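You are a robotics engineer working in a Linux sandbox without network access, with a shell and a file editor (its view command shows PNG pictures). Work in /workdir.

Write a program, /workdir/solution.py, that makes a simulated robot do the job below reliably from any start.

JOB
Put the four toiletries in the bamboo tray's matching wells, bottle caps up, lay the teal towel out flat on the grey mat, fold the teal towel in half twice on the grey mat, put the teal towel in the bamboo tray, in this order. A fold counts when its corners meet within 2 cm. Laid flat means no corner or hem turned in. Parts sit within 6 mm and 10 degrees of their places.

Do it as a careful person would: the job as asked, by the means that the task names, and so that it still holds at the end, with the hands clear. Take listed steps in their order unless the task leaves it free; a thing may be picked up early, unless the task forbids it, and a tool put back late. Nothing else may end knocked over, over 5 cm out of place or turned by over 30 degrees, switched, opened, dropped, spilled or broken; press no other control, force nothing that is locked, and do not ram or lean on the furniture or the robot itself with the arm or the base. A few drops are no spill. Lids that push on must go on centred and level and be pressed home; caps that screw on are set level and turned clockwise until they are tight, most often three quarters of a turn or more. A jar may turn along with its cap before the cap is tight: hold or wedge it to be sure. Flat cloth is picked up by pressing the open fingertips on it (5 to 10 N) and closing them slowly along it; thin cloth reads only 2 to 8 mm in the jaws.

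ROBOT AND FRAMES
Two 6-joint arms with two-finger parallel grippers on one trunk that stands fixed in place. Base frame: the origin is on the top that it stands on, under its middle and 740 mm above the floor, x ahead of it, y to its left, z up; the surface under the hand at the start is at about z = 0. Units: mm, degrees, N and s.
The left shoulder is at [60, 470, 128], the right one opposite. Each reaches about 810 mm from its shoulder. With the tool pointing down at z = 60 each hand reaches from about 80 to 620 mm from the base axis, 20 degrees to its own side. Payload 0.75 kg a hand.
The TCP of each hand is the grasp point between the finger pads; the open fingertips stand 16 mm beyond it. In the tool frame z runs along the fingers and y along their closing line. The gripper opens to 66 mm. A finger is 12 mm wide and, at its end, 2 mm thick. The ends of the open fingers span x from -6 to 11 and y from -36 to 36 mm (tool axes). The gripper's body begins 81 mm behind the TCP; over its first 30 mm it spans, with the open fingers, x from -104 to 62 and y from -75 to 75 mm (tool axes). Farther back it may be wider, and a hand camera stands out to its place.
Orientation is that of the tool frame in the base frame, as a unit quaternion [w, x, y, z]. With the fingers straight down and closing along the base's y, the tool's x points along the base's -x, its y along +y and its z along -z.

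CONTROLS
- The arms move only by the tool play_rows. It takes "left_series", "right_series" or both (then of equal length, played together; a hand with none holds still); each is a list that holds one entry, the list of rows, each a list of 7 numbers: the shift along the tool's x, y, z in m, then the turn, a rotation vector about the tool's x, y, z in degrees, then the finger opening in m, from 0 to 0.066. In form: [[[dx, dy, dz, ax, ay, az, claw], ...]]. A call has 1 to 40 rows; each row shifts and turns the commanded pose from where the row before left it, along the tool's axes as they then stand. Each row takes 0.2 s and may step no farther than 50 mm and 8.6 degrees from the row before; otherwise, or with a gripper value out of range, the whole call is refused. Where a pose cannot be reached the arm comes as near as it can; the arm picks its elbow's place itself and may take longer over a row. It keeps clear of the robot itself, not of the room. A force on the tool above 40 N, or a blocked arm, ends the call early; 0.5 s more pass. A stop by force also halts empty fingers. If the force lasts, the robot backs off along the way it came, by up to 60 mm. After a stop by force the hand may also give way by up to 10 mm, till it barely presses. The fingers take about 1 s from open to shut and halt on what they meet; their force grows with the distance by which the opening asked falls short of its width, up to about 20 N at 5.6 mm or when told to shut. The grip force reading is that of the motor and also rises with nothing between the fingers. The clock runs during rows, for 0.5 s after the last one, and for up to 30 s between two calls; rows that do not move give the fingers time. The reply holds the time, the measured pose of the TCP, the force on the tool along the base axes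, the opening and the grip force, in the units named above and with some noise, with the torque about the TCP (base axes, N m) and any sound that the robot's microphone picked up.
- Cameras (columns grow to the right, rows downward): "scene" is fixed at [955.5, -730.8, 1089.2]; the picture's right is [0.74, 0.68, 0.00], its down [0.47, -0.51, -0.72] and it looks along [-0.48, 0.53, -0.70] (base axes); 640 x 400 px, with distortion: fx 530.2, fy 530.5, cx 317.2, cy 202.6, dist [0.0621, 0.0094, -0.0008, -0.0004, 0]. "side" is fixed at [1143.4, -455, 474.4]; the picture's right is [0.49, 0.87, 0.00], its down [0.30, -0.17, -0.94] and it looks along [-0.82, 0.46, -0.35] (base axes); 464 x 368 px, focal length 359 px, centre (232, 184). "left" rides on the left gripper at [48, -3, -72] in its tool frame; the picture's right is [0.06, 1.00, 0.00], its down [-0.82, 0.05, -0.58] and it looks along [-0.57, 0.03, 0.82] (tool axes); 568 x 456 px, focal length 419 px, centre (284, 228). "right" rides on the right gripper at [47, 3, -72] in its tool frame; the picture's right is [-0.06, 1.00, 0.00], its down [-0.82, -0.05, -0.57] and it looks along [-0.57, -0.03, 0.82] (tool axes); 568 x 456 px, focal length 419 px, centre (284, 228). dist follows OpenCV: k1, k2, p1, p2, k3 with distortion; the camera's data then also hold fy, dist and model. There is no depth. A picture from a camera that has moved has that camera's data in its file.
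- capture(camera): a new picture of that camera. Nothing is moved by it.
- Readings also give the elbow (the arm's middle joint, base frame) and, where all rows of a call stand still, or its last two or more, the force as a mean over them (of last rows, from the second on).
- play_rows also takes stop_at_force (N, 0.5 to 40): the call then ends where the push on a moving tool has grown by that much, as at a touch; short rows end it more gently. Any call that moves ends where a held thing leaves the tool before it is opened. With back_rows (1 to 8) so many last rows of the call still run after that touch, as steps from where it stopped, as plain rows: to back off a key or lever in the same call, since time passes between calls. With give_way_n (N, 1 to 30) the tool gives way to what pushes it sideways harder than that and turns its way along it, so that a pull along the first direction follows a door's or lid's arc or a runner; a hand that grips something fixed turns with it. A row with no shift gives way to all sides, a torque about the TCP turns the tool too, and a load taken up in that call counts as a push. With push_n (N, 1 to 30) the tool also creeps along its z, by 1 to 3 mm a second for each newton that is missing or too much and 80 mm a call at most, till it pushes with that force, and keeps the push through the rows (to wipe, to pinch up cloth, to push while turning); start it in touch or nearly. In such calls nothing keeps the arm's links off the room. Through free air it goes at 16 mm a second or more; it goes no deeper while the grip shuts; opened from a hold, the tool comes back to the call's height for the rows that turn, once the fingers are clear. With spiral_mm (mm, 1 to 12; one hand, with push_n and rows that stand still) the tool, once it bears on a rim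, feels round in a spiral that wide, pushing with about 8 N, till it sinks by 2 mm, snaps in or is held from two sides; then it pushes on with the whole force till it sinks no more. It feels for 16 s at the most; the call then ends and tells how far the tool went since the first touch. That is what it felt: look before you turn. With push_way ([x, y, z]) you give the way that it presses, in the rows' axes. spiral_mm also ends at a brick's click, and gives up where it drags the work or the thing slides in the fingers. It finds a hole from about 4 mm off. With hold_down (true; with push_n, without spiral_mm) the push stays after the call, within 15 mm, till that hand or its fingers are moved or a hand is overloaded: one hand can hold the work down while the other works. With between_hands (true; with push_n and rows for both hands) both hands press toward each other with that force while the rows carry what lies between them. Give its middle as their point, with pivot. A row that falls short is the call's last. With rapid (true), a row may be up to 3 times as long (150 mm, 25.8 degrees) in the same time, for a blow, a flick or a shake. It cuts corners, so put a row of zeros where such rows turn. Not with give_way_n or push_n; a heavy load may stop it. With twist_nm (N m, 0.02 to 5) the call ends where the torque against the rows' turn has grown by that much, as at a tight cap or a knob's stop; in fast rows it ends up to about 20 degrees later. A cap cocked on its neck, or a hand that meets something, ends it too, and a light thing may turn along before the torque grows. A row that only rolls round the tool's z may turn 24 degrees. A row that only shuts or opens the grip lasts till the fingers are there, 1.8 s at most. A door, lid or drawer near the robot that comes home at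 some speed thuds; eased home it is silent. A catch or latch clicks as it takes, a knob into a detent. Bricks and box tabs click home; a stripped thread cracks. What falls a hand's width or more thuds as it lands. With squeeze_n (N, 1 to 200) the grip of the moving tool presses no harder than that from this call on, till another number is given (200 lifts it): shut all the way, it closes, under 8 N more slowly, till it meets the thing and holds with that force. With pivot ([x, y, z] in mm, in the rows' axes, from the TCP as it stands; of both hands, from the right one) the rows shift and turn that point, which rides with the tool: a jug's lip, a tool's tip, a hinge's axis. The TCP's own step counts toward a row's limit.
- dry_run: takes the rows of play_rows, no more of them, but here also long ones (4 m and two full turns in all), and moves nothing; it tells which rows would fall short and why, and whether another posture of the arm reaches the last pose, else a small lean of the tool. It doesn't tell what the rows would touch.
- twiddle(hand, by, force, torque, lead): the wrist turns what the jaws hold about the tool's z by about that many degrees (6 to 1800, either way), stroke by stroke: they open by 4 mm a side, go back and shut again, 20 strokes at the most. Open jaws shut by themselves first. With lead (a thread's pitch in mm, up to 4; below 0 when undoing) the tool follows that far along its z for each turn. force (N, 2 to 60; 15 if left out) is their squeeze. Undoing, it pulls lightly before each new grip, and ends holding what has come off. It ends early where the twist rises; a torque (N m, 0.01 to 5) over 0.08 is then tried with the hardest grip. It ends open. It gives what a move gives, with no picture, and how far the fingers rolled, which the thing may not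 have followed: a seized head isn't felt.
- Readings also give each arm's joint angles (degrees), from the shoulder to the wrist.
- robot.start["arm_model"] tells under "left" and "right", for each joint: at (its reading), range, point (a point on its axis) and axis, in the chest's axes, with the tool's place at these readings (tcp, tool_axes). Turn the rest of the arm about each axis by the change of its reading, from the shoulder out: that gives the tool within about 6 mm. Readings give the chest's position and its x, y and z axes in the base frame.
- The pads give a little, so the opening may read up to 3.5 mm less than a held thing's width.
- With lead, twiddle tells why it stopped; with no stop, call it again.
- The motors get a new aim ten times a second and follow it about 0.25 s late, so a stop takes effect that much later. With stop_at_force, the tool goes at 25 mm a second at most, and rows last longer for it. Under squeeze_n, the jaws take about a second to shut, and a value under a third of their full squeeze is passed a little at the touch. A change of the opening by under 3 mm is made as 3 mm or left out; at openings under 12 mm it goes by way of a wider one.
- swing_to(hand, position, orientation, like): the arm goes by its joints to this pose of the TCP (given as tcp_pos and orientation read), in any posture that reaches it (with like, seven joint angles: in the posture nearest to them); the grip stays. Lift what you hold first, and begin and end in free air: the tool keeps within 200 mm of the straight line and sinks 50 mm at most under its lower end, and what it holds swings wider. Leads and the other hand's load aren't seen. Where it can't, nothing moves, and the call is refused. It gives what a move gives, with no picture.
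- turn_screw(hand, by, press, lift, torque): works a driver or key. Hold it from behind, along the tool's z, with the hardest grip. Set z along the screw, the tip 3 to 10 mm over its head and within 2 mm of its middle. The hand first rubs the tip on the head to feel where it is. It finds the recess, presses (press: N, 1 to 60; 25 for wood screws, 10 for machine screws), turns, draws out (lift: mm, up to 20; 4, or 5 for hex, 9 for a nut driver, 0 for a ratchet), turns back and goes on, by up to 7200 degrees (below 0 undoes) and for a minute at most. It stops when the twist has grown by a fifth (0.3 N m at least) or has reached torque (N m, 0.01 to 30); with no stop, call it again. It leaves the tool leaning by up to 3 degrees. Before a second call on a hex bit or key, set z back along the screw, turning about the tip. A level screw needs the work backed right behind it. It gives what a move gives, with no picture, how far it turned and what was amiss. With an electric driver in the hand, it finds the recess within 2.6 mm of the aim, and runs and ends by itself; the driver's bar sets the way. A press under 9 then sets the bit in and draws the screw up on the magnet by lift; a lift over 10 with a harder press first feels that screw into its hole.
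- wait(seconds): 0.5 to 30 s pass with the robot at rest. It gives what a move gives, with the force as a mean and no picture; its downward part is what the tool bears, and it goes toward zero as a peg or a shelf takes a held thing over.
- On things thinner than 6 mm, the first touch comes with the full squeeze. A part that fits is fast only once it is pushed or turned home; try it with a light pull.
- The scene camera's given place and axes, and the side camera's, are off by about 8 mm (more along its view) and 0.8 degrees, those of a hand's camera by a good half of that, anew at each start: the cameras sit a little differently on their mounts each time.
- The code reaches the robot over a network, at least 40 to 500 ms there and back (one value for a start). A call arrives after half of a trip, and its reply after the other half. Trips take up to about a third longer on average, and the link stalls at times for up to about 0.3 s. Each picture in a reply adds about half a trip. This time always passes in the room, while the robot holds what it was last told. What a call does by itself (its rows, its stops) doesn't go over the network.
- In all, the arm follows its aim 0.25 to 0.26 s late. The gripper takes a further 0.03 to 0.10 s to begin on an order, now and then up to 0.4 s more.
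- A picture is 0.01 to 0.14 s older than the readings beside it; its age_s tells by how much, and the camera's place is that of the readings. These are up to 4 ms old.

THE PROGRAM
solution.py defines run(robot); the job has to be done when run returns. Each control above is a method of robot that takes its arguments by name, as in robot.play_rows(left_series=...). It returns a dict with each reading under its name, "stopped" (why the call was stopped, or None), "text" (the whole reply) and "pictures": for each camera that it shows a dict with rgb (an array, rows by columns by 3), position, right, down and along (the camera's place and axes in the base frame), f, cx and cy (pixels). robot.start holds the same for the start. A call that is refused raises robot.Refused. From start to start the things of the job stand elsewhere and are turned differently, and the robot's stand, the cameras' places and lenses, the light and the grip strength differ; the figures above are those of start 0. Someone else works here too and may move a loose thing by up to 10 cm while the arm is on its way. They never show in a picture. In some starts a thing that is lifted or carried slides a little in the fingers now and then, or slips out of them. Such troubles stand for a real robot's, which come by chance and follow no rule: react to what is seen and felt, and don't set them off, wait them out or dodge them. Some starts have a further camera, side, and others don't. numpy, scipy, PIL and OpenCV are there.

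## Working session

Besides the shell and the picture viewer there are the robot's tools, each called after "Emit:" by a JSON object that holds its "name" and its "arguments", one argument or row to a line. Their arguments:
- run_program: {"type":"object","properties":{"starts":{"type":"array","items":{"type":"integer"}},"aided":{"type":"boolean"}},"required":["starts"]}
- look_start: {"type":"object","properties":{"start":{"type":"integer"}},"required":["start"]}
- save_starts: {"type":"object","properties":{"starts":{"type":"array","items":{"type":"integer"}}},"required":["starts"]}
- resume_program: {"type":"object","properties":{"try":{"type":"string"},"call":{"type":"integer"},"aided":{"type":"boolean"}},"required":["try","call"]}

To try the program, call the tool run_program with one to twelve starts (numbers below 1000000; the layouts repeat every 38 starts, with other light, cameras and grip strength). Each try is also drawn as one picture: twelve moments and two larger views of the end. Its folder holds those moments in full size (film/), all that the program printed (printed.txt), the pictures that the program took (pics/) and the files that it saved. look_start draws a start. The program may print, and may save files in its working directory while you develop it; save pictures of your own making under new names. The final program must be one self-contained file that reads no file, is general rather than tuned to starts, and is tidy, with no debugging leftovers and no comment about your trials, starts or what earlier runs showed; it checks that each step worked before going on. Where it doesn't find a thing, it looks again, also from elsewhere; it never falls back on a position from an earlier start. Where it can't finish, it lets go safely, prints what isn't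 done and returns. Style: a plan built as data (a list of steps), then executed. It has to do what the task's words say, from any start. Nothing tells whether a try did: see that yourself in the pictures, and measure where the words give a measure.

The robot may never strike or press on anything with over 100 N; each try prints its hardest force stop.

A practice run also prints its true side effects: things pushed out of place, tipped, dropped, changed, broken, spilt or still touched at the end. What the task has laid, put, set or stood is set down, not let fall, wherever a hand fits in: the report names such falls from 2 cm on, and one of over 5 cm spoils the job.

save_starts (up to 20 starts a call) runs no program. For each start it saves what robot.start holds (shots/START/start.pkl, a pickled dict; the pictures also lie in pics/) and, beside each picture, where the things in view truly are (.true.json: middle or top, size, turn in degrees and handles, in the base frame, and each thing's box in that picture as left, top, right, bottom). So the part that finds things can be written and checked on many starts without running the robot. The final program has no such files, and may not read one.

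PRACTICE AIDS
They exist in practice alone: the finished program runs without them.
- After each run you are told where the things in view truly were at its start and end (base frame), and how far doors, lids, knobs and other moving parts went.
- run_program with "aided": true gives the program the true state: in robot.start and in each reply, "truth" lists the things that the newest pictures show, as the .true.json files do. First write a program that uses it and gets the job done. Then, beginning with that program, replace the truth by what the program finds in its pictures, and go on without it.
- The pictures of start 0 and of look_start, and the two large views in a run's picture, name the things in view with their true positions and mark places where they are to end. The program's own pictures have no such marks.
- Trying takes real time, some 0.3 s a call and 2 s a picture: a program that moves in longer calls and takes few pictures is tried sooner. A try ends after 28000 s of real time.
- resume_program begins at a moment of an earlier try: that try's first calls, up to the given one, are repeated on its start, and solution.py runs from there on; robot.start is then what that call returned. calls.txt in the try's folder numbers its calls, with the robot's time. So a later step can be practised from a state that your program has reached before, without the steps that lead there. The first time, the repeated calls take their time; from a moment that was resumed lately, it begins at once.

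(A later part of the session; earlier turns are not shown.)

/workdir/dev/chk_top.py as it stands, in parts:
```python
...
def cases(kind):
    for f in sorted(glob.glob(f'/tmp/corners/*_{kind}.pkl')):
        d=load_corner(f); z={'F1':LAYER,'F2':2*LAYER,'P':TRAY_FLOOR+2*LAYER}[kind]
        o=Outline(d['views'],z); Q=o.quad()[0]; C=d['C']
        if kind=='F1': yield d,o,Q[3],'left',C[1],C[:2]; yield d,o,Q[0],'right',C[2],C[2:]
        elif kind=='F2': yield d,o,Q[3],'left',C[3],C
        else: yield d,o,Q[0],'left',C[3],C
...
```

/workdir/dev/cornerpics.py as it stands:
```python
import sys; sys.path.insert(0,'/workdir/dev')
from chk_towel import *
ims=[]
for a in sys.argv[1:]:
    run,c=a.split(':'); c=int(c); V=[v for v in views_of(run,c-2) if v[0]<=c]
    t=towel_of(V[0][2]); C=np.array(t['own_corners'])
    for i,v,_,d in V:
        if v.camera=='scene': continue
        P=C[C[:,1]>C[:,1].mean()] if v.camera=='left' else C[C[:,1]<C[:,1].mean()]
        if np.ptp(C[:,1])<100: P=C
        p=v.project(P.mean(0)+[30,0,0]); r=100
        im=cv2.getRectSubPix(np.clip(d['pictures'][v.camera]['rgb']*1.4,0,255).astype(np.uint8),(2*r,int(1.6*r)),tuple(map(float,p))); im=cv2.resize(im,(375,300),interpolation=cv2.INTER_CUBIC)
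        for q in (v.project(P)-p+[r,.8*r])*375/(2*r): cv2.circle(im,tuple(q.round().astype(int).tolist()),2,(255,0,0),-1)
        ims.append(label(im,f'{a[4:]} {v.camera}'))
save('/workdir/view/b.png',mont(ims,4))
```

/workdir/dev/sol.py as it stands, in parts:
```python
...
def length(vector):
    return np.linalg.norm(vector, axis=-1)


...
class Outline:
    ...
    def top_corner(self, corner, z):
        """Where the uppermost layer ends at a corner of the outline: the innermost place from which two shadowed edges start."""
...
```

```bash
cd /workdir && cat > dev/chk_top2.py <<'E'
from chk_top import *
kind=sys.argv[1]; R=[]; z={'F1':12,'F2':25,'P':30}[kind]; sol.CLIP,sol.RUN,sol.THR=.2,18,.11
for d,o,c,h,T,C in cases(kind):
    t=o.top_corner(c,z); true=np.linalg.norm(C[:,None,:2]-C[None,:,:2],axis=2).max()
    if kind=='F1':
        f=d['found'][h=='right']; B=C[0] if h=='left' else C[1]
        R.append((true,d['run'],d['call'],h,'true',(T-B)[:2],T[2],'est',(t[:2]-f).round(),'outline',(c.point[:2]-f).round(),'top err',(t-T)[:2].round(),'found err',(f-B[:2]).round()))
    else: R.append((true,d['run'],d['call'],'top-outline',(t-c.point)[:2].round(),round(length(t-c.point)),'top err',(t-T)[:2].round(),round(c.angle),round(c.blunt,1),(t[:2]-d['found']).round() if kind=='F2' else '',(C[1:,:2]-C[0,:2]).astype(int).tolist()))
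for r in sorted(R,key=lambda r:r[0]): print(round(r[0]),*r[1:])
E
timeout 550 python3 dev/chk_top2.py F1 | sed 's/\.//g; s/  */ /g; s/_start/_/' | awk 'NR%3==0 || NR>78'
```

```text
0 035_59 243 left true [0 0] 200 est [16 -2] outline [1 5] top err [13 -4] found err [-3 -2]
1 034_30 87 left true [ 0 -1] 200 est [ 1 -1] outline [0 2] top err [2 1] found err [1 0]
1 035_60 233 left true [-1 0] 180 est [16 -3] outline [2 5] top err [14 -5] found err [-2 -2]
1 034_9 189 left true [ 1 -1] 210 est [14 3] outline [1 6] top err [17 1] found err [ 5 -3]
2 033_40 995 left true [0 2] 190 est [3 0] outline [3 4] top err [-3 0] found err [-6 2]
2 033_2 304 left true [1 2] 140 est [15 -2] outline [1 3] top err [8 0] found err [-6 4]
2 034_21 192 left true [-1 2] 180 est [ 4 -1] outline [2 4] top err [-0 -2] found err [-5 2]
3 033_17 224 left true [ 0 -3] 180 est [ 2 -4] outline [ 1 -0] top err [ 2 -2] found err [ 0 -1]
3 035_51 378 left true [0 3] 80 est [1 3] outline [-0 8] top err [-4 -2] found err [-5 -2]
3 033_47 341 left true [-3 1] 80 est [-3 -0] outline [-5 3] top err [ 4 -3] found err [ 4 -1]
4 033_15 420 left true [-3 -2] 120 est [ 2 -1] outline [2 4] top err [-1 -0] found err [-6 -1]
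4 033_2 729 left true [4 0] 210 est [15 4] outline [2 5] top err [4 6] found err [-6 2]
4 033_40 597 left true [-4 -2] 90 est [-0 -2] outline [2 2] top err [-3 2] found err [-7 2]
6 033_15 220 left true [ 3 -5] 170 est [19 -3] outline [1 3] top err [11 -0] found err [-4 -2]
6 033_40 812 right true [-1 6] 200 est [9 2] outline [2 0] top err [ 2 -2] found err [-8 2]
7 035_59 243 right true [0 7] 190 est [12 2] outline [ 2 -2] top err [ 9 -4] found err [-3 1]
7 033_33 257 right true [2 7] 200 est [12 3] outline [ 2 -3] top err [10 -4] found err [0 0]
8 033_15 665 right true [0 8] 170 est [12 9] outline [3 0] top err [11 2] found err [-2 1]
8 034_21 192 right true [-1 8] 200 est [13 8] outline [1 0] top err [11 -1] found err [-2 -1]
8 033_40 338 right true [-2 8] 150 est [12 6] outline [2 0] top err [ 7 -0] found err [-7 2]
9 033_44 241 right true [-5 7] 160 est [-3 5] outline [-4 0] top err [-2 -2] found err [-3 -0]
9 033_6 280 right true [-4 8] 140 est [-1 7] outline [ 0 -1] top err [-2 1] found err [-6 2]
9 033_47 341 right true [1 9] 220 est [13 3] outline [ 3 -3] top err [10 -4] found err [-2 2]
9 035_58 231 right true [-2 9] 90 est [4 9] outline [1 0] top err [ 6 -2] found err [ 0 -2]
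9 033_40 597 right true [3 9] 220 est [17 7] outline [1 0] top err [8 0] found err [-6 2]
10 034_9 189 right true [-4 9] 170 est [-4 8] outline [ 2 -2] top err [-2 -1] found err [-2 -0]
10 035_52 305 right true [-4 9] 90 est [1 6] outline [ 1 -0] top err [2 0] found err [-3 4]
10 033_40 812 left true [-10 0] 50 est [-11 -0] outline [-12 4] top err [-6 0] found err [-5 0]
10 033_2 304 right true [-3 10] 150 est [2 9] outline [-1 -1] top err [-1 1] found err [-6 2]
10 033_33 1168 right true [ 3 10] 230 est [15 5] outline [ 2 -2] top err [12 -4] found err [0 1]
11 033_25 832 right true [-8 7] 70 est [-4 5] outline [3 1] top err [ 3 -3] found err [-1 -0]
11 035_53 246 right true [ 0 11] 140 est [8 8] outline [ 2 -2] top err [ 4 -2] found err [-4 1]
11 033_33 796 right true [ 1 11] 220 est [13 2] outline [ 3 -2] top err [11 -7] found err [-1 2]
11 033_15 220 right true [ 5 10] 190 est [15 4] outline [ 1 -1] top err [ 7 -5] found err [-3 1]
11 035_57 255 right true [-3 11] 140 est [2 6] outline [ 1 -2] top err [ 1 -2] found err [-4 3]
12 033_33 967 right true [ 4 11] 200 est [17 7] outline [-0 -2] top err [13 -3] found err [1 1]
12 035_50 321 left true [-12 0] 50 est [-13 -1] outline [-11 -1] top err [-3 0] found err [-2 1]
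12 035_56 347 right true [-9 8] 140 est [-4 1] outline [-1 3] top err [ 5 -6] found err [0 1]
12 033_40 995 right true [-7 10] 150 est [-1 4] outline [-2 -0] top err [-2 -4] found err [-8 2]
12 033_13 403 right true [-3 12] 120 est [-3 10] outline [ 2 -1] top err [-3 -2] found err [-3 0]
13 035_53 441 right true [-8 10] 140 est [-4 3] outline [-4 6] top err [ 1 -6] found err [-3 1]
13 033_33 514 right true [ 0 13] 230 est [14 6] outline [ 1 -4] top err [14 -4] found err [0 4]
13 033_44 988 right true [-7 11] 160 est [-5 3] outline [-5 0] top err [-2 -7] found err [-4 1]
14 033_44 708 right true [-10 10] 140 est [-7 3] outline [-6 5] top err [-2 -5] found err [-5 2]
14 035_50 321 right true [-10 10] 130 est [-5 -3] outline [-3 2] top err [ 8 -10] found err [2 3]
14 033_15 875 left true [-14 3] 40 est [-13 3] outline [-14 7] top err [-4 -1] found err [-5 -1]
14 035_57 411 right true [-6 13] 160 est [ 9 10] outline [-0 -3] top err [10 0] found err [-5 3]
15 033_15 875 right true [-10 11] 180 est [-3 -4] outline [-1 1] top err [ 6 -13] found err [-1 2]
16 033_33 796 left true [16 2] 110 est [19 1] outline [1 3] top err [ 3 -3] found err [ 0 -2]
16 033_25 557 right true [-16 3] 110 est [-12 4] outline [-14 0] top err [4 0] found err [-0 -1]
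17 033_25 832 left true [-17 -1] 40 est [-17 -4] outline [-16 -1] top err [ 3 -1] found err [3 2]
18 035_54 444 right true [-12 13] 170 est [-9 12] outline [-5 11] top err [-0 -2] found err [-3 -1]
18 033_44 556 right true [-17 7] 180 est [-10 1] outline [-18 2] top err [ 3 -7] found err [-4 -1]
19 033_25 790 right true [-17 9] 110 est [-15 9] outline [-13 13] top err [ 3 -4] found err [ 1 -4]
21 035_61 319 right true [-19 9] 30 est [-18 11] outline [-20 5] top err [1 2] found err [0 0]
24 033_25 790 left true [-24 -1] 30 est [-22 -2] outline [-24 2] top err [ 3 -1] found err [ 1 -0]
```

```bash
cd /workdir && timeout 280 python3 dev/chk_top2.py F2 | sed 's/\. / /g; s/\.]/]/g; s/  */ /g; s/_start/_/;s/top-outline//' | tail -32;  timeout 280 python3 dev/chk_top2.py P | sed 's/\. / /g; s/\.]/]/g; s/  */ /g; s/_start/_/;s/top-outline//' | grep 035
```

```text
8 033_33 992  [ 5 -10] 12 top err [ 5 -2] 91 3.5 [ 4 -8] [[2, -2], [5, -1], [1, -8]]
8 033_44 1010  [12 -7] 13 top err [-3 -4] 95 2.2 [ 7 -8] [[3, -1], [3, -1], [7, -4]]
8 033_15 242  [ 2 -10] 10 top err [ 1 -3] 93 2.0 [ 3 -10] [[2, -5], [2, -4], [-2, -8]]
8 035_55 240  [ 7 -7] 10 top err [ 3 -3] 93 1.2 [ 3 -7] [[0, 1], [-5, 1], [1, -5]]
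9 033_13 261  [ 5 -9] 11 top err [-0 -5] 93 1.2 [ 4 -10] [[-4, 1], [1, 1], [1, -6]]
9 033_40 619  [ 5 -10] 11 top err [-3 -1] 95 0.0 [ 4 -10] [[-4, -1], [0, -1], [1, -8]]
9 034_30 109  [ 4 -10] 11 top err [ 5 -2] 102 0.6 [ 5 -7] [[-2, -1], [0, 2], [1, -7]]
9 035_54 245  [ 5 -11] 13 top err [ 7 -3] 90 3.4 [ 5 -9] [[1, 3], [-1, -1], [2, -6]]
9 035_54 467  [ 7 -3] 7 top err [ 3 -3] 95 1.1 [5 6] [[3, 4], [-6, 6], [3, 4]]
9 035_57 433  [ 8 -8] 11 top err [-1 -1] 90 3.6 [ 5 -8] [[0, -1], [-6, -7], [1, -7]]
9 033_13 426  [ 2 -8] 8 top err [-0 -5] 94 3.1 [ 2 -8] [[6, -2], [-3, -5], [-1, -6]]
9 033_17 247  [ -1 -10] 10 top err [ 4 -4] 99 0.4 [ -0 -10] [[-1, -3], [2, -1], [-3, -9]]
10 035_59 265  [ 2 -11] 11 top err [-1 -3] 96 1.5 [ 0 -10] [[-2, 1], [-4, -2], [-1, -9]]
11 035_57 277  [ 2 -10] 10 top err [ 1 -1] 96 2.1 [ 1 -10] [[2, 0], [-5, -8], [-3, -8]]
11 033_33 279  [ -0 -12] 12 top err [ 2 -3] 95 1.6 [-1 -6] [[-2, 1], [0, 6], [-2, -5]]
11 035_58 253  [ 0 -13] 13 top err [ 8 -3] 95 0.8 [ 2 -11] [[-2, 0], [0, -1], [-2, -11]]
12 035_56 369  [ 9 -11] 14 top err [ 5 -4] 95 2.8 [ 7 -7] [[-2, 0], [0, 4], [6, -6]]
12 033_2 751  [ 8 -8] 12 top err [-4 0] 93 3.7 [ 3 -6] [[0, 0], [-9, -8], [1, -5]]
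12 033_40 834  [ 5 -9] 11 top err [-5 -1] 88 4.3 [ 2 -11] [[-10, -2], [-11, 2], [-10, -7]]
13 034_28 170  [ 4 -8] 9 top err [0 2] 97 0.6 [ 4 -8] [[1, -2], [-1, -4], [4, -12]]
13 034_20 151  [ 3 -6] 7 top err [ 7 -6] 95 6.4 [ 1 -6] [[-8, -4], [1, 5], [-2, -3]]
16 033_33 818  [ 3 -6] 6 top err [ 3 -5] 95 2.7 [ 1 -6] [[15, 3], [1, 0], [0, -1]]
19 033_24 313  [ 4 -10] 11 top err [ 5 -1] 98 1.9 [ 3 -8] [[-3, 0], [-1, 19], [2, 12]]
19 035_50 344  [ 4 -10] 11 top err [-3 -4] 88 2.8 [ -1 -13] [[-12, 0], [-19, -2], [-13, -7]]
19 033_25 854  [ 1 -11] 11 top err [ 2 -3] 93 0.8 [ 0 -13] [[-17, -1], [-19, -3], [-15, -11]]
21 033_15 897  [ 9 -7] 11 top err [-2 -3] 91 1.0 [ 2 -10] [[-15, 2], [-21, 3], [-14, -3]]
22 033_44 730  [ 6 -6] 8 top err [-5 -1] 92 1.6 [ 5 -5] [[0, 0], [-5, 21], [3, 18]]
22 035_61 341  [20 -3] 20 top err [ 2 -3] 93 6.0 [23 -3] [[0, -2], [4, 7], [22, 0]]
26 035_52 330  [ 5 -22] 23 top err [ 0 -2] 95 7.3 [ 12 -17] [[0, 0], [3, 10], [12, -14]]
27 033_15 443  [ 16 -25] 29 top err [-2 -4] 94 0.3 [ 16 -24] [[-2, -3], [4, -5], [15, -22]]
37 033_25 582  [ 9 -15] 17 top err [ 5 -3] 106 0.4 [20 -0] [[-9, -4], [0, 32], [13, 20]]
45 033_44 581  [-32 -29] 43 top err [-51 -2] 119 0.0 [-11 -19] [[-7, -3], [12, 32], [37, 5]]
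5 035_53 300  [ 2 -8] 8 top err [-4 4] 91 8.4 [[1, 0], [-2, 3], [1, -1]]
7 035_58 285  [-6 0] 6 top err [ 9 -1] 89 0.0 [[-4, 3], [-4, 2], [3, 1]]
9 035_57 465  [9 3] 9 top err [-3 -1] 86 4.4 [[-2, 1], [3, -6], [7, 1]]
10 035_59 297  [10 1] 10 top err [-4 4] 93 1.4 [[-8, -2], [-8, -3], [2, -3]]
10 035_54 277  [ 7 -5] 8 top err [ 5 -3] 68 10.5 [[-9, -2], [-7, -3], [1, 0]]
11 035_55 272  [-14 -1] 14 top err [ 4 -5] 76 3.1 [[-4, 1], [-2, -8], [4, -6]]
11 035_60 287  [ 7 -5] 9 top err [-1 3] 90 2.8 [[-2, -4], [0, -7], [6, -9]]
11 035_56 401  [11 5] 12 top err [5 1] 84 5.6 [[-4, -6], [-6, -5], [5, -2]]
11 035_57 309  [ 5 -2] 5 top err [-4 2] 90 5.2 [[-6, 6], [1, -3], [1, -2]]
18 035_61 373  [13 1] 13 top err [3 2] 90 0.6 [[-3, -1], [-10, 2], [-3, 17]]
28 035_52 362  [30 7] 31 top err [2 2] 83 3.1 [[2, 0], [1, -1], [28, 5]]
28 035_50 376  [ 3 -8] 8 top err [-5 0] 82 6.0 [[-1, -17], [4, -25], [9, -27]]
```

```bash
cd /workdir && for a in 033_start24:313 033_start44:730 033_start25:582 033_start44:581 033_start15:443; do r=${a%:*}; c=${a#*:}; echo == $a; grep -B9 "^\[$c .*look" runs/$r/dbg.txt | grep -v "shut\|pressed\|oblong\|caught" | cut -c1-170; done; python3 dev/cornerpics.py 033_start24:313 033_start44:730 033_start25:582 033_start15:443
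```

```text
== 033_start24:313
[291 476s] pinch right [ 366. -272.    2.] [ 0.   0.1 -1. ] 0
[295 486s] STOP stopped in row 4 (right hand): the held thing left the tool; the commanded pose is now the measured one
[297 488s] gaps 8.2
[302 493s] look open 0.49 top 51.0 own [[297, 39, 4], [296, 39, 19], [295, -365, 43], [312, -375, 4]] seen [(434, 35, 95), (303, 36, 108), (386, -386, 120), (288, -28, 16
[306 504s] held [[296, 41, 3], [294, 41, 11], [295, 37, 49], [319, -17, 26]] [368.8  23.5  31.1] [300.9  60.    0. ]
[313 510s] look open 0.26 top 36.0 own [[297, 41, 3], [294, 41, 9], [296, 60, 12], [299, 53, 24]] seen [(295, -155, 90), (436, -148, 93), (303, 59, 104), (418, 62, 122)]
== 033_start44:730
[708 1336s] DONE fold the towel in half pairs [14, 409, 409, 419, 419, 3]
[708 1336s] pinch right [ 359. -261.    2.] [ 0.   0.1 -1. ] 0
[714 1348s] gaps 7.6
[719 1354s] look open 0.48 top 49.0 own [[295, -363, 43], [316, -376, 16], [303, 36, 3], [307, 35, 21]] seen [(435, 34, 91), (308, 36, 125), (288, -21, 164)]
[723 1364s] held [[298, 29, 47], [317, -5, 27], [303, 38, 3], [304, 38, 14]] [362.6  23.   28.6] [295.8  60.    0. ]
[730 1370s] look open 0.27 top 31.0 own [[298, 59, 12], [306, 56, 19], [303, 38, 3], [303, 38, 9]] seen [(290, -154, 90), (296, 59, 94), (432, -151, 98), (410, 61, 141)]
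== 033_start25:582
[557 1172s] pinch right [ 364. -273.    2.] [-0.   0.1 -1. ] 0
[561 1182s] STOP stopped in row 1 (right hand): the held thing left the tool; the commanded pose is now the measured one
[566 1189s] gaps 6.8
[571 1195s] look open 0.47 top 48.0 own [[288, 34, 8], [296, 39, 3], [319, -359, 32], [302, -360, 44]] seen [(295, 31, 81), (432, 37, 90)]
[575 1206s] held [[288, 39, 9], [297, 43, 3], [313, 16, 32], [296, 25, 46]] [364.3  28.   24.5] [294.3  60.    0. ]
[582 1214s] look open 0.27 top 41.0 own [[288, 39, 8], [297, 43, 3], [310, 63, 20], [297, 75, 3]] seen [(294, -150, 90), (436, -147, 93), (303, 74, 98), (430, 61, 106)]
== 033_start44:581
[560 1038s] STOP stopped in row 2 (right hand): the held thing left the tool; the commanded pose is now the measured one
[563 1042s] STOP stopped in row 2 (right hand): the held thing left the tool; the commanded pose is now the measured one
[565 1045s] gaps 5.3
[570 1050s] look open 0.47 top 43.0 own [[306, -367, 27], [283, -368, 42], [281, 33, 12], [287, 36, 4]] seen [(413, 34, 87), (393, -383, 99), (284, 37, 110)]
[574 1061s] held [[333, 2, 43], [302, 27, 59], [281, 35, 12], [288, 38, 4]] [353.2  25.4  30.2] [285.3  60.1   0. ]
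[581 1068s] look open 0.27 top 54.0 own [[325, 43, 37], [300, 70, 3], [281, 35, 12], [288, 38, 3]] seen [(278, -157, 91), (418, -155, 99), (300, 72, 101), (276, 18, 150)]
== 033_start15:443
[420 757s] DONE fold the towel in half pairs [6, 416, 418, 410, 412, 4]
[420 757s] pinch right [ 317. -224.    2.] [-0.   0.1 -1. ] 0
[427 770s] gaps 9.2
[432 776s] look open 0.49 top 39.0 own [[262, -368, 18], [253, -367, 34], [244, 41, 13], [246, 44, 3]] seen [(245, 42, 94), (377, 42, 95)]
[436 786s] held [[262, -2, 48], [250, 14, 51], [244, 41, 12], [246, 44, 3]] [313.2   7.6  30. ] [242.9  41.8   0. ]
[443 793s] look open 0.26 top 49.0 own [[261, 22, 25], [250, 39, 14], [244, 41, 8], [246, 44, 3]] seen [(242, 42, 89), (238, -166, 90), (380, 42, 94), (377, -162, 103)]
```

View /workdir/view/b.png

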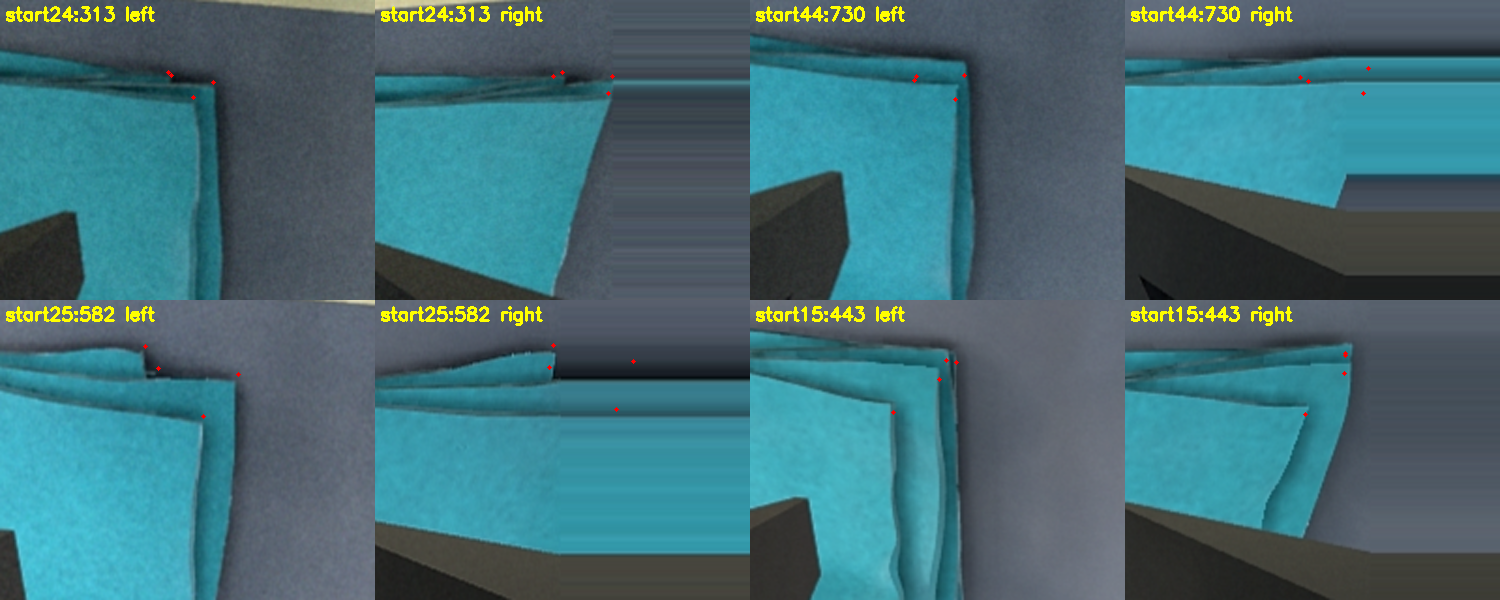

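```bash
cd /workdir && wc -l src/*.py && cat src/70_see_towel.py
```

```text
   109 src/10_head.py
   247 src/20_arm.py
   186 src/30_view.py
   163 src/40_survey.py
    97 src/50_things.py
   182 src/55_see_things.py
   374 src/60_toiletries.py
   138 src/70_see_towel.py
   247 src/80_cloth.py
   236 src/85_towel.py
    64 src/90_plan.py
  2043 total


# ---------------------------------------------------------------- the towel in pictures

TOWEL_SIZE = np.array([283.0, 418.0])
LAYER = 4.0
CELL = 2.0
TEAL = 0.28


@dataclass(eq=False)
class Corner:
    """A convex corner of an outline: where its two edges meet, their directions from there, and how far short the cloth ends."""
    point: np.ndarray
    edges: np.ndarray
    blunt: float

    @property
    def inward(self):
        return unit(self.edges.sum(axis=0))

    @property
    def angle(self):
        return np.degrees(np.arccos(np.clip(self.edges[0] @ self.edges[1], -1, 1)))

    @property
    def square(self):
        return 75 < self.angle < 107 and self.blunt < 8


def tealness(view):
    return -view.red * (view.yellow < 0.1)


class Outline:
    """The outline of the towel on a level, as far as all of some views agree on it."""

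    def __init__(self, views, z=LAYER / 2, things=()):
        layers, self.shades = [], []
        for view in views:
            hidden = view.fingers | view.cover(view.limbs + [carry(thing.pose, thing.outline()) for thing in things])
            teal = tealness(view)
            layers.append(view.top_view(np.where(hidden & (teal < 0.45), np.nan, teal), *TABLE_AREA, CELL, z))
            if view.arm:
                self.shades.append((view, np.where(hidden, np.nan, np.log(view.light + 10))))
        teal = np.fmin.reduce(layers)
        nearest = ndimage.distance_transform_edt(np.isnan(teal), return_distances=False, return_indices=True)
        mask = cv2.morphologyEx((teal[tuple(nearest)] > TEAL).astype(np.uint8), cv2.MORPH_CLOSE, np.ones((3, 3)))
        ring = max(cv2.findContours(mask, cv2.RETR_EXTERNAL, cv2.CHAIN_APPROX_NONE)[0], key=cv2.contourArea, default=np.zeros((1, 1, 2), np.int32))
        self.open = cv2.contourArea(ring) * CELL ** 2 / TOWEL_SIZE.prod()  # its area, as a share of the towel's
        if self.open < 0.035:
            raise Failed("the towel is not in sight")
        cells = ndimage.gaussian_filter1d(ring[:, 0, ::-1].astype(float), 0.8, axis=0, mode="wrap")
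        run = np.r_[0, np.cumsum(length(np.roll(cells, -1, axis=0) - cells))]
        cells = np.column_stack([np.interp(np.arange(0, run[-1]), run[:-1], column, period=run[-1]) for column in cells.T])
        self.points = np.column_stack([TABLE_AREA[0] + CELL * cells, np.zeros(len(cells))])
        self.seen = sample(ndimage.binary_dilation(np.isnan(teal)) * 1.0, cells[:, ::-1]) < 0.5
        moments = cv2.moments(self.points[:, :2].astype(np.float32))
        self.middle = np.array([moments["m10"], moments["m01"], 0]) / moments["m00"]

    def depth(self, point):
        """How far inside the outline a point lies."""
        return cv2.pointPolygonTest(self.points[:, :2].astype(np.float32), (float(point[0]), float(point[1])), True)

    def corner_at(self, index, reach):
        """The corner that the outline makes within a reach to either side of one of its points."""
        sides = [self.points.take(index + way * np.arange(4, int(reach / CELL)), axis=0, mode="wrap") for way in (-1, 1)]
        edges = np.array([unit(np.polyfit(np.arange(len(side)), side, 1)[0]) for side in sides])
        middles = [side.mean(axis=0) for side in sides]
        point = middles[0] + edges[0] * np.linalg.lstsq((edges * [[1], [-1]]).T, middles[1] - middles[0], rcond=0.05)[0][0]
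        blunt = max(0.0, -self.depth(point))
        return Corner(point if blunt < 6 else self.points[index], edges, blunt)

    def corners(self, reach=45.0, widest=130.0):
        """All corners that were in sight, the sharpest first."""
        span = int(0.6 * reach / CELL)
        before, after = (unit(np.roll(self.points, way * span, axis=0) - self.points) for way in (1, -1))
        angles = np.degrees(np.arctan2(np.cross(after, before)[:, 2], np.sum(before * after, axis=1))) % 360
        peaks = np.flatnonzero((angles == ndimage.minimum_filter1d(angles, 2 * span + 1, mode="wrap")) & (angles < widest) & self.seen)
        return sorted((self.corner_at(index, reach) for index in peaks), key=lambda corner: corner.angle)

    def corner_near(self, point, reach=45.0):
        """The square corner that lies nearest to a point; the point itself if none shows there."""
        near = [corner.point for corner in self.corners(reach) if corner.square and length((corner.point - point)[:2]) < 35]
        return min(near, key=lambda found: length(found - point), default=point)

    def top_corner(self, corner, z):
        """Where the uppermost layer ends at a corner of the outline: the innermost place from which two shadowed edges start."""
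        steps = np.arange(-20.0, 66.0)
        grid = corner.point + steps[:, None, None] * corner.edges[0] + steps[None, :, None] * corner.edges[1] + UP * z
        view, shade = max(self.shades, key=lambda pair: np.sum(pair[0].inside(pair[0].project(grid)) & ~pair[0].at(pair[0].fingers, pair[0].project(grid))))
        patch = np.nan_to_num(sample(np.log(np.maximum(view.rgb[..., 1] - view.rgb[..., 0], 0) + 20), view.project(grid)))
        edges = []
        for axis in (0, 1):
            rise = ndimage.maximum_filter1d(np.clip(np.roll(patch, -2, axis) - np.roll(patch, 2, axis), 0, CLIP), 3, axis)
            edges.append(np.roll(ndimage.uniform_filter1d(rise, RUN, 1 - axis), -RUN // 2 - 2, 1 - axis)[4:60, 4:60])
        strength = np.minimum(*edges)
        peaks = np.argwhere((strength == ndimage.maximum_filter(strength, 5)) & (strength >= min(THR, strength.max())))
        return at_height(grid[4:, 4:][tuple(max(peaks, key=sum))], 0)

    def hem(self, corner, way, distance):
        """The point of the outline at a distance from a corner, along the edge that runs most nearly some way, and the direction into the cloth."""
        edge = max(corner.edges, key=lambda edge: edge @ way)
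        return self.points[np.argmin(length(self.points - corner.point - distance * edge))], unit(corner.inward - corner.inward @ edge * edge)

    def quad(self):
        """The near right, far right, far left and near left corner, if it is four-sided; also how far it strays from their sides."""
        box = cv2.boxPoints(cv2.minAreaRect(self.points[:, :2].astype(np.float32)))
        box = sorted(box, key=lambda point: heading(point - box.mean(axis=0)))
        corners = [self.corner_at(np.argmin(length(self.points[:, :2] - point)), 60) for point in box]
        polygon = np.float32([corner.point[:2] for corner in corners])
        return corners, max(abs(cv2.pointPolygonTest(polygon, point[:2].tolist(), True)) for point in self.points[self.seen])

    def is_oblong(self, depth, width, stray, skew):
        """Whether it has four square corners and straight sides, with lengths along x and along y within these ranges."""
        corners, strays = self.quad()
        sides = [length(corners[k].point - corners[k - 1].point) for k in range(4)]
        note("oblong?", np.array(sides), strays, [round(corner.angle) for corner in corners], np.array([corner.blunt for corner in corners]), self.open) if strays < 30 else 0
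        return (strays < stray and all(abs(corner.angle - 91) < skew and corner.blunt < skew / 2 for corner in corners)
                and all(low < side < high for side, (low, high) in zip(sides, (width, depth, width, depth))))

    def lies_within(self, frame, size):
        return np.all(np.abs(carry(inverse(frame), self.points)[:, :2]) < np.divide(size, 2))

    def edge_share(self, a, b):
        """Along how much of the way between two points an edge shows: the outline, or the shadow that a layer casts on the next."""
        ahead, aside = np.meshgrid(np.arange(25, length(b - a) - 25, 3.0), np.arange(-36, 36.5, 1.0), indexing="ij")
        strip = a + ahead[..., None] * unit(b - a) + aside[..., None] * np.cross(UP, unit(b - a))
        strength = np.exp(-(KDTree(self.points).query(strip)[0] / 4) ** 2)
        for view, shade in self.shades:
            pixels = view.project(strip + UP * 2 * LAYER)
            band = np.where(view.inside(pixels), sample(shade, pixels), np.nan)
            dip = np.minimum(np.roll(band, 5, axis=1), np.roll(band, -5, axis=1)) - band
            strength = np.fmax(strength, np.clip(dip / 0.08, 0, 1))
        best = np.where(np.abs(aside[0]) < 14, 0.0, -np.inf)
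        for row in strength:
            best = ndimage.maximum_filter1d(best, 3) + row
        return best[np.abs(aside[0]) < 14].max() / len(strength)
```

```bash
cd /workdir && cat src/85_towel.py
```

```text
# ---------------------------------------------------------------- laying out, folding and packing the towel

DRAW_OUT = [([265, 30, 470], 30), ([240, 110, 505], 30), ([277, -15, 395], 30), ([353, -265, 170], 15), ([385, -370, 62], 15), ([402, -425, 20], 15)]
FETCH = [(-60, 0, 470), (-50, -20, 380), (40, 100, 20)]  # from the mat's middle
FIRST_ARC = [(0.15, 65, 0), (0.5, 95, 0), (0.82, 70, 0), (1, 22, 20)]  # share of the way, height, tilt
SECOND_ARC = [(0.1, 80, 2), (0.3, 135, 6), (0.5, 150, 10), (0.7, 125, 14), (0.87, 75, 17), (1, 30, 20)]
# The folded towel is carried near the corner where all four meet, and hangs aslant from there. Each station has the fingertips' place
# from the middle of the towel as it lies, with x toward the second fold, then the hand's tilt about y and its slant about x.
HANG_UP = [(-30, -16, 110, 0, 15), (35, 19, 260, 0, 29), (35, 19, 300, 0, 29)]
LAY_DOWN = [(108, 12, 300, 0, 29), (108, 12, 230, 0, 29), (107, 12, 168, 0, 29), (-20, -30, 80, 25, 12), (-49, -40, 56, 35, 3), (-52, -41, 30, 40, 0)]
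BAY_VIEW = (-70, 30, 280, 0, -15)


class Towel:
    """Lays the towel out on the mat, folds it and puts it in the tray."""

    def __init__(self, rig, survey, toiletries):
        self.rig, self.survey, self.toiletries, self.arms = rig, survey, toiletries, rig.arms
        self.hands = Hands(rig, survey, toiletries)
        self.views = []  # how the towel was seen since it was last touched
        self.last = Move("", {})  # the last move that was made to open it up
        self.failed = []  # the moves that have failed since
        self.widest, self.spreads = 0.0, []  # how far spreading has opened the towel, and which ways it was spread since to no gain

    # ------------------------------------------------------------ looking

    def look(self):
        """Views from the scene camera and from the free hands, which go to where they see the towel best."""
        try:
            points = Outline([self.rig.look("scene")], things=self.toiletries.things).points
        except Failed:
            points = carry(self.survey.mat, [[-140, -450, 0], [140, 400, 0]])
        x = np.clip(points[:, 0].min() - 20, 170, 330)
        ys = {"left": np.clip(points[:, 1].max() - 80, 100, 500), "right": np.clip(points[:, 1].min() + 80, -500, -160)}
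        free = self.hands.free
        self.hands.travel({hand: self.arms[hand].leant([x, ys[hand], 250], pointing()) for hand in free}, {hand: OPEN for hand in free})
        scene = self.rig.look("scene")
        for hand in free:
            below = scene.project(self.arms[hand].tip[:3, 3] + box_points([-30, -40, -70], [30, 40, -20], 10))
            note("caught?", hand, np.mean((scene.at(tealness(scene), below) > TEAL) & scene.inside(below))) if np.any(scene.at(tealness(scene), below) > TEAL) else 0
            if np.mean((scene.at(tealness(scene), below) > TEAL) & scene.inside(below)) > 0.15 and not self.hands.holds:
                self.hands.strip(hand)
                raise Failed("the towel has caught on a finger")
        views = [scene] + [self.rig.look(hand) for hand in free]
        note("look", truth_note(Outline(views, things=self.toiletries.things)))
        return views

    def outline(self, z=LAYER / 2):
        self.views = self.views or self.look()
        return Outline(self.views, z, self.toiletries.things)

    def outline_to_act_on(self, z=LAYER / 2):
        outline, self.views = self.outline(z), []
        return outline

    @property
    def bay(self):
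        return self.survey.tray @ pose(np.eye(3), at_height(TOWEL_BAY, 0))

    def is_flat(self):
        outline = self.outline()
        return outline.open > 0.93 and outline.is_oblong((265, 301), (400, 436), 20, 16) and outline.lies_within(self.survey.mat, MAT_SIZE)

    def is_folded_once(self):
        return self.outline(LAYER).is_oblong((122, 150), (400, 434), 16, 20)

    def is_folded_twice(self):
        outline = self.outline(2 * LAYER)
        return outline.is_oblong((126, 162), (182, 220), 16, 24) and outline.lies_within(self.survey.mat, MAT_SIZE)

    def is_packed(self):
        outline = self.outline(TRAY_FLOOR + 2 * LAYER)
        return outline.lies_within(self.bay, np.add(TOWEL_BAY_SIZE, 10)) and outline.is_oblong((178, 224), (124, 164), 18, 26)

    # ------------------------------------------------------------ laying it flat

    def open_up(self):
        """Makes the most promising move that the hands can reach toward laying the towel flat on the mat."""
        outline = self.outline_to_act_on()
        if outline.open > self.widest + (0.03 if outline.open > 0.85 else 0.08):
            self.widest, self.spreads = outline.open, []
        moves = [move for _, move in sorted([*self.by_long_edge(outline), *self.by_diagonal(outline)], key=lambda pair: -pair[0])]
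        moves += self.by_corner(outline)
        move = next((move for most in (2, 4) for move in moves if self.failures(move) < most and self.hands.can_take(move.pinches)), None)
        if move is None:
            raise Failed("the towel is out of reach")
        note("MOVE", move.name)
        self.failed.append(move)
        self.hands.hang_and_lay(move)
        self.last, self.failed = move, []
        self.widest, self.spreads = (self.widest, self.spreads + [move.way]) if move.way else (0, [])

    def failures(self, move):
        """How often the same move has just failed."""
        return sum(move.pinches.keys() == other.pinches.keys() and all(length(pinch.point - other.pinches[hand].point) < 25 for hand, pinch in move.pinches.items())
                   for other in self.failed)

    def by_long_edge(self, outline):
        """Moves, with their promise, that hang the towel up by an uncovered long edge and spread it on the mat."""
        after_diagonal = len(self.last.pinches) == 2 and not self.last.way
        for left, right in itertools.permutations([corner for corner in outline.corners() if corner.angle < 128], 2):
            chord = left.point - right.point
            square = [corner.square and (corner.edges @ unit(way * chord)).max() > 0.88 for corner, way in ((left, -1), (right, 1))]
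            if not ((315 if outline.open > 0.7 else 365) < length(chord) < 440 and chord[1] > 0 and any(square)):
                continue
            if all(square) and length(chord) < 375:
                square = [abs(a.angle - 90) < abs(b.angle - 90) for a, b in ((left, right), (right, left))]
            move, share = self.spread(outline, (left, right), square), outline.edge_share(left.point, right.point)
            note("edge", left.point[:2], right.point[:2], [round(c.angle) for c in (left, right)], [int(f) for f in square], move.way, share)
            if share > (0.5 if after_diagonal else 0.7) and self.spreads.count(move.way) < (3 if outline.open > 0.88 else 1):
                odd = abs(length(chord) - TOWEL_SIZE[1]) / 200 + min(abs(corner.angle - 90) for corner in (left, right)) / 40
                yield share + 0.3 * sum(square) - 0.3 * (move.way == self.last.way) - odd, move

    def spread(self, outline, corners, square):
        """The move by the edge between a left and a right corner, away from the robot (way 1) or toward it. Held by its hem, the towel hangs straight."""
        leftward, missing = unit(corners[0].point - corners[1].point), TOWEL_SIZE[1] - length(corners[0].point - corners[1].point)
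        way = int(np.sign(np.cross(leftward, outline.middle - corners[0].point)[2]))
        slack = np.clip(missing, 0, 15) * (missing < 45)
        x, y = self.survey.mat_place[:2]
        end = x - 10 + way * (TOWEL_SIZE[0] / 2 - 20)
        start = min(end - way * 340, 560)
        path = [(350, 310, 0), (start, 300, 0), (start + 10 * way, 262, 0), (end - 60 * way, 35, 15), (end, 8, 20)]
        pinches = {}
        for hand, corner, free, other in zip(HANDS, corners, square, square[::-1]):
            if free or outline.open > 0.68:
                pinch, yaw = hem_pinch(*outline.hem(corner, -SIDE[hand] * leftward, 22 if free else 50), 1), 90 * way
            else:
                pinch, yaw = corner_pinch(corner), SIDE[hand] * (90 - 45 * way)
            inset = SIDE[hand] * (corner.point - pinch.point) @ leftward + (missing - slack) * (0.5 if free == other else other)
            pinch.later = [([x, y + SIDE[hand] * (TOWEL_SIZE[1] / 2 - inset), z], yaw, [0, way * tilt, 0]) for x, z, tilt in path]
            pinches[hand] = pinch
        return Move(f"spread {way} {[round(length(pinches[h].point - c.point)) for h, c in zip(HANDS, corners)]}", pinches, way, shake=outline.open < 0.88)

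    def by_diagonal(self, outline):
        """Moves, with their promise, that hang the drawn-out towel up by two opposite corners, so that the other two come to lie free."""
        y = self.survey.mat_place[1] - 50
        for left, right in itertools.permutations(outline.corners(), 2):
            chord = left.point - right.point
            if length(chord) > 455 and chord[1] > 0 and len(self.last.pinches) < 2:
                apart = min(length(chord), length(TOWEL_SIZE)) - CORNER_INSET * (right.inward - left.inward) @ unit(chord) - 4
                path = [(300, 300), (160, 300), (450, 40), (500, 12)]
                pinches = {hand: corner_pinch(corner, [([x, y + SIDE[hand] * apart / 2, z], SIDE[hand] * 90) for x, z in path])
                           for hand, corner in zip(HANDS, (left, right))}
                yield length(chord) / 380 - 0.5 * (outline.open > 0.68), Move("diagonal", pinches)

    def by_corner(self, outline):
        """Moves that hang the towel from one corner and draw it out at full length, so that a true corner trails, or that fetch it from the left."""
        def promise(corner):
            drawn = length(corner.point - DRAW_OUT[-1][0]) if len(self.last.pinches) == 1 else 0
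            return 0.15 * drawn - abs(corner.angle - 85) - 3 * corner.blunt

        corners = sorted(outline.corners(widest=160), key=promise, reverse=True)
        choosy = len(self.failed) < 2
        moves = [Move("draw", {"right": tip_pinch(corner, DRAW_OUT)}, most_gap=7 if choosy else OPEN) for corner in corners]
        moves.sort(key=lambda move: choosy and self.failures(move))
        for corner in corners:
            pinch = tip_pinch(corner, [])
            pinch.later = [(spot, pinch.yaw) for spot in [at_height(pinch.point, 470), *self.survey.mat[:3, 3] + FETCH]]
            pinch.point[2] = TRAY_FLOOR + 2 * LAYER
            moves.append(Move("fetch", {"left": pinch}))
        return moves

    # ------------------------------------------------------------ folding and packing

    def arc(self, start, end, pinch, heights):
        """Stations over which a hem is turned over from start to end, with the fingers pointing ever more back at the fold."""
        across = np.cross(unit(at_height(end - start, 0)), UP)
        turned = wrapped(heading(across) - pinch.yaw)
        return [(at_height(start + share * (end - start), z), pinch.yaw + share * turned, pinch.tilt, -tilt * across) for share, z, tilt in heights]

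    def fold_along(self):
        """Lays the far long edge on the near one, with a hand at either end. Pinching drags the towel a little, so they look again on the way."""
        near_right, far_right, far_left, near_left = (corner.point for corner in self.outline_to_act_on().quad()[0])
        leftward = unit(far_left + near_left - far_right - near_right)
        inward = np.cross(UP, leftward)
        pinches = {"left": hem_pinch(far_left - 20 * leftward, inward, 1), "right": hem_pinch(far_right + 20 * leftward, inward, 1)}

        def aim(hand, corner):
            pinches[hand].later = self.arc(pinches[hand].point, corner + (5 - 20 * SIDE[hand]) * leftward - 28 * inward, pinches[hand], FIRST_ARC)

        corners = {hand: (near_left + near_right + SIDE[hand] * TOWEL_SIZE[1] * leftward) / 2 for hand in HANDS}
        for hand, near in zip(HANDS, (near_left, near_right)):
            corners[hand] += ((near - corners[hand]) @ inward - 17) * inward
            aim(hand, corners[hand])
        self.hands.take(pinches)
        outward = {hand: -SIDE[hand] * 12 * inward for hand in HANDS}  # a lean that brings the near corner into the hand's view
        self.hands.lead({hand: pinch.later[:-2] + [(*pinch.later[-2], outward[hand])] for hand, pinch in pinches.items()}, speed=100)
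        for hand in HANDS:
            found = Outline([self.rig.look(hand)]).corner_near(corners[hand], 30)
            note("near", hand, corners[hand][:2], found[:2], tw() and np.array(tw()["own_corners"]).astype(int).tolist())
            aim(hand, found)
        self.hands.lead({hand: pinch.later[-1:] for hand, pinch in pinches.items()}, speed=60)
        note("held", truth_now(self.rig), *[self.arms[hand].tip[:3, 3] for hand in HANDS])
        self.hands.let_go(HANDS, 40, 15 * inward)

    def fold_across(self):
        """Draws the strip to the right, till its left end is within the right hand's reach, and lays its right end on that."""
        near_right, _, _, near_left = (corner.point for corner in self.outline_to_act_on(LAYER).quad()[0])
        inward = unit(near_left - near_right)
        aside = 68 * np.cross(inward, UP)
        pinch = hem_pinch(near_right + aside, inward, 2)
        drawn = max(20, near_left[1] - 60) * inward
        start = at_height(pinch.point - drawn, 25)
        pinch.later = self.arc(start, near_left - drawn + aside - 48 * inward, pinch, SECOND_ARC)
        self.hands.take({"right": pinch}, layers=2)
        self.hands.lead({"right": [(start, pinch.yaw, pinch.tilt)]}, speed=80)
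        near_left = self.outline_to_act_on(LAYER).corner_near(near_left - drawn)
        self.hands.travel({}, {})
        inward = unit(at_height(near_left + aside - start, 0))
        stations = self.arc(start, near_left + 68 * np.cross(inward, UP) - 35 * inward, pinch, SECOND_ARC)
        self.hands.lead({"right": stations[:-1]}, speed=100)
        self.hands.lead({"right": stations[-1:]}, speed=60)
        note("held", truth_now(self.rig), self.arms["right"].tip[:3, 3], near_left)
        self.hands.let_go(["right"], 44, 18 * inward)

    def pack(self):
        """Hangs the folded towel by its open end and lays it down in the tray's bay, the fold first."""
        self.toiletries.look_round([WELLS_VIEW, BAY_VIEW])
        self.views = []
        outline = self.outline_to_act_on(2 * LAYER)
        near_right, far_right, far_left, near_left = outline.quad()[0]
        inward = unit(near_right.point + far_right.point - near_left.point - far_left.point)
        pinch = hem_pinch(outline.hem(near_left, far_left.point - near_left.point, 28)[0], inward, 4)
        lying = flat_pose(*near_left.point[:2], heading(inward)) @ flat_pose(102, 70, 0)
        pinch.later = [(carry(frame, [x, y, z]), heading(-frame[:3, 1]), frame[:3, :3] @ [slant, -tilt, 0])
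                       for frame, way in ((lying, HANG_UP), (self.bay, LAY_DOWN)) for x, y, z, tilt, slant in way]
        self.hands.take({"left": pinch}, layers=4)
        self.hands.lead({"left": pinch.later[:5]}, speed=100)
        self.rig.robot.wait(seconds=0.5)
        note("hanging", truth_now(self.rig))
        self.hands.lead({"left": pinch.later[5:]}, speed=70)
        note("held", truth_now(self.rig))
        self.hands.let_go(["left"], 50, -15 * self.bay[:3, 0])
        self.views = self.look() + [self.toiletries.look_from(*BAY_VIEW)]
```

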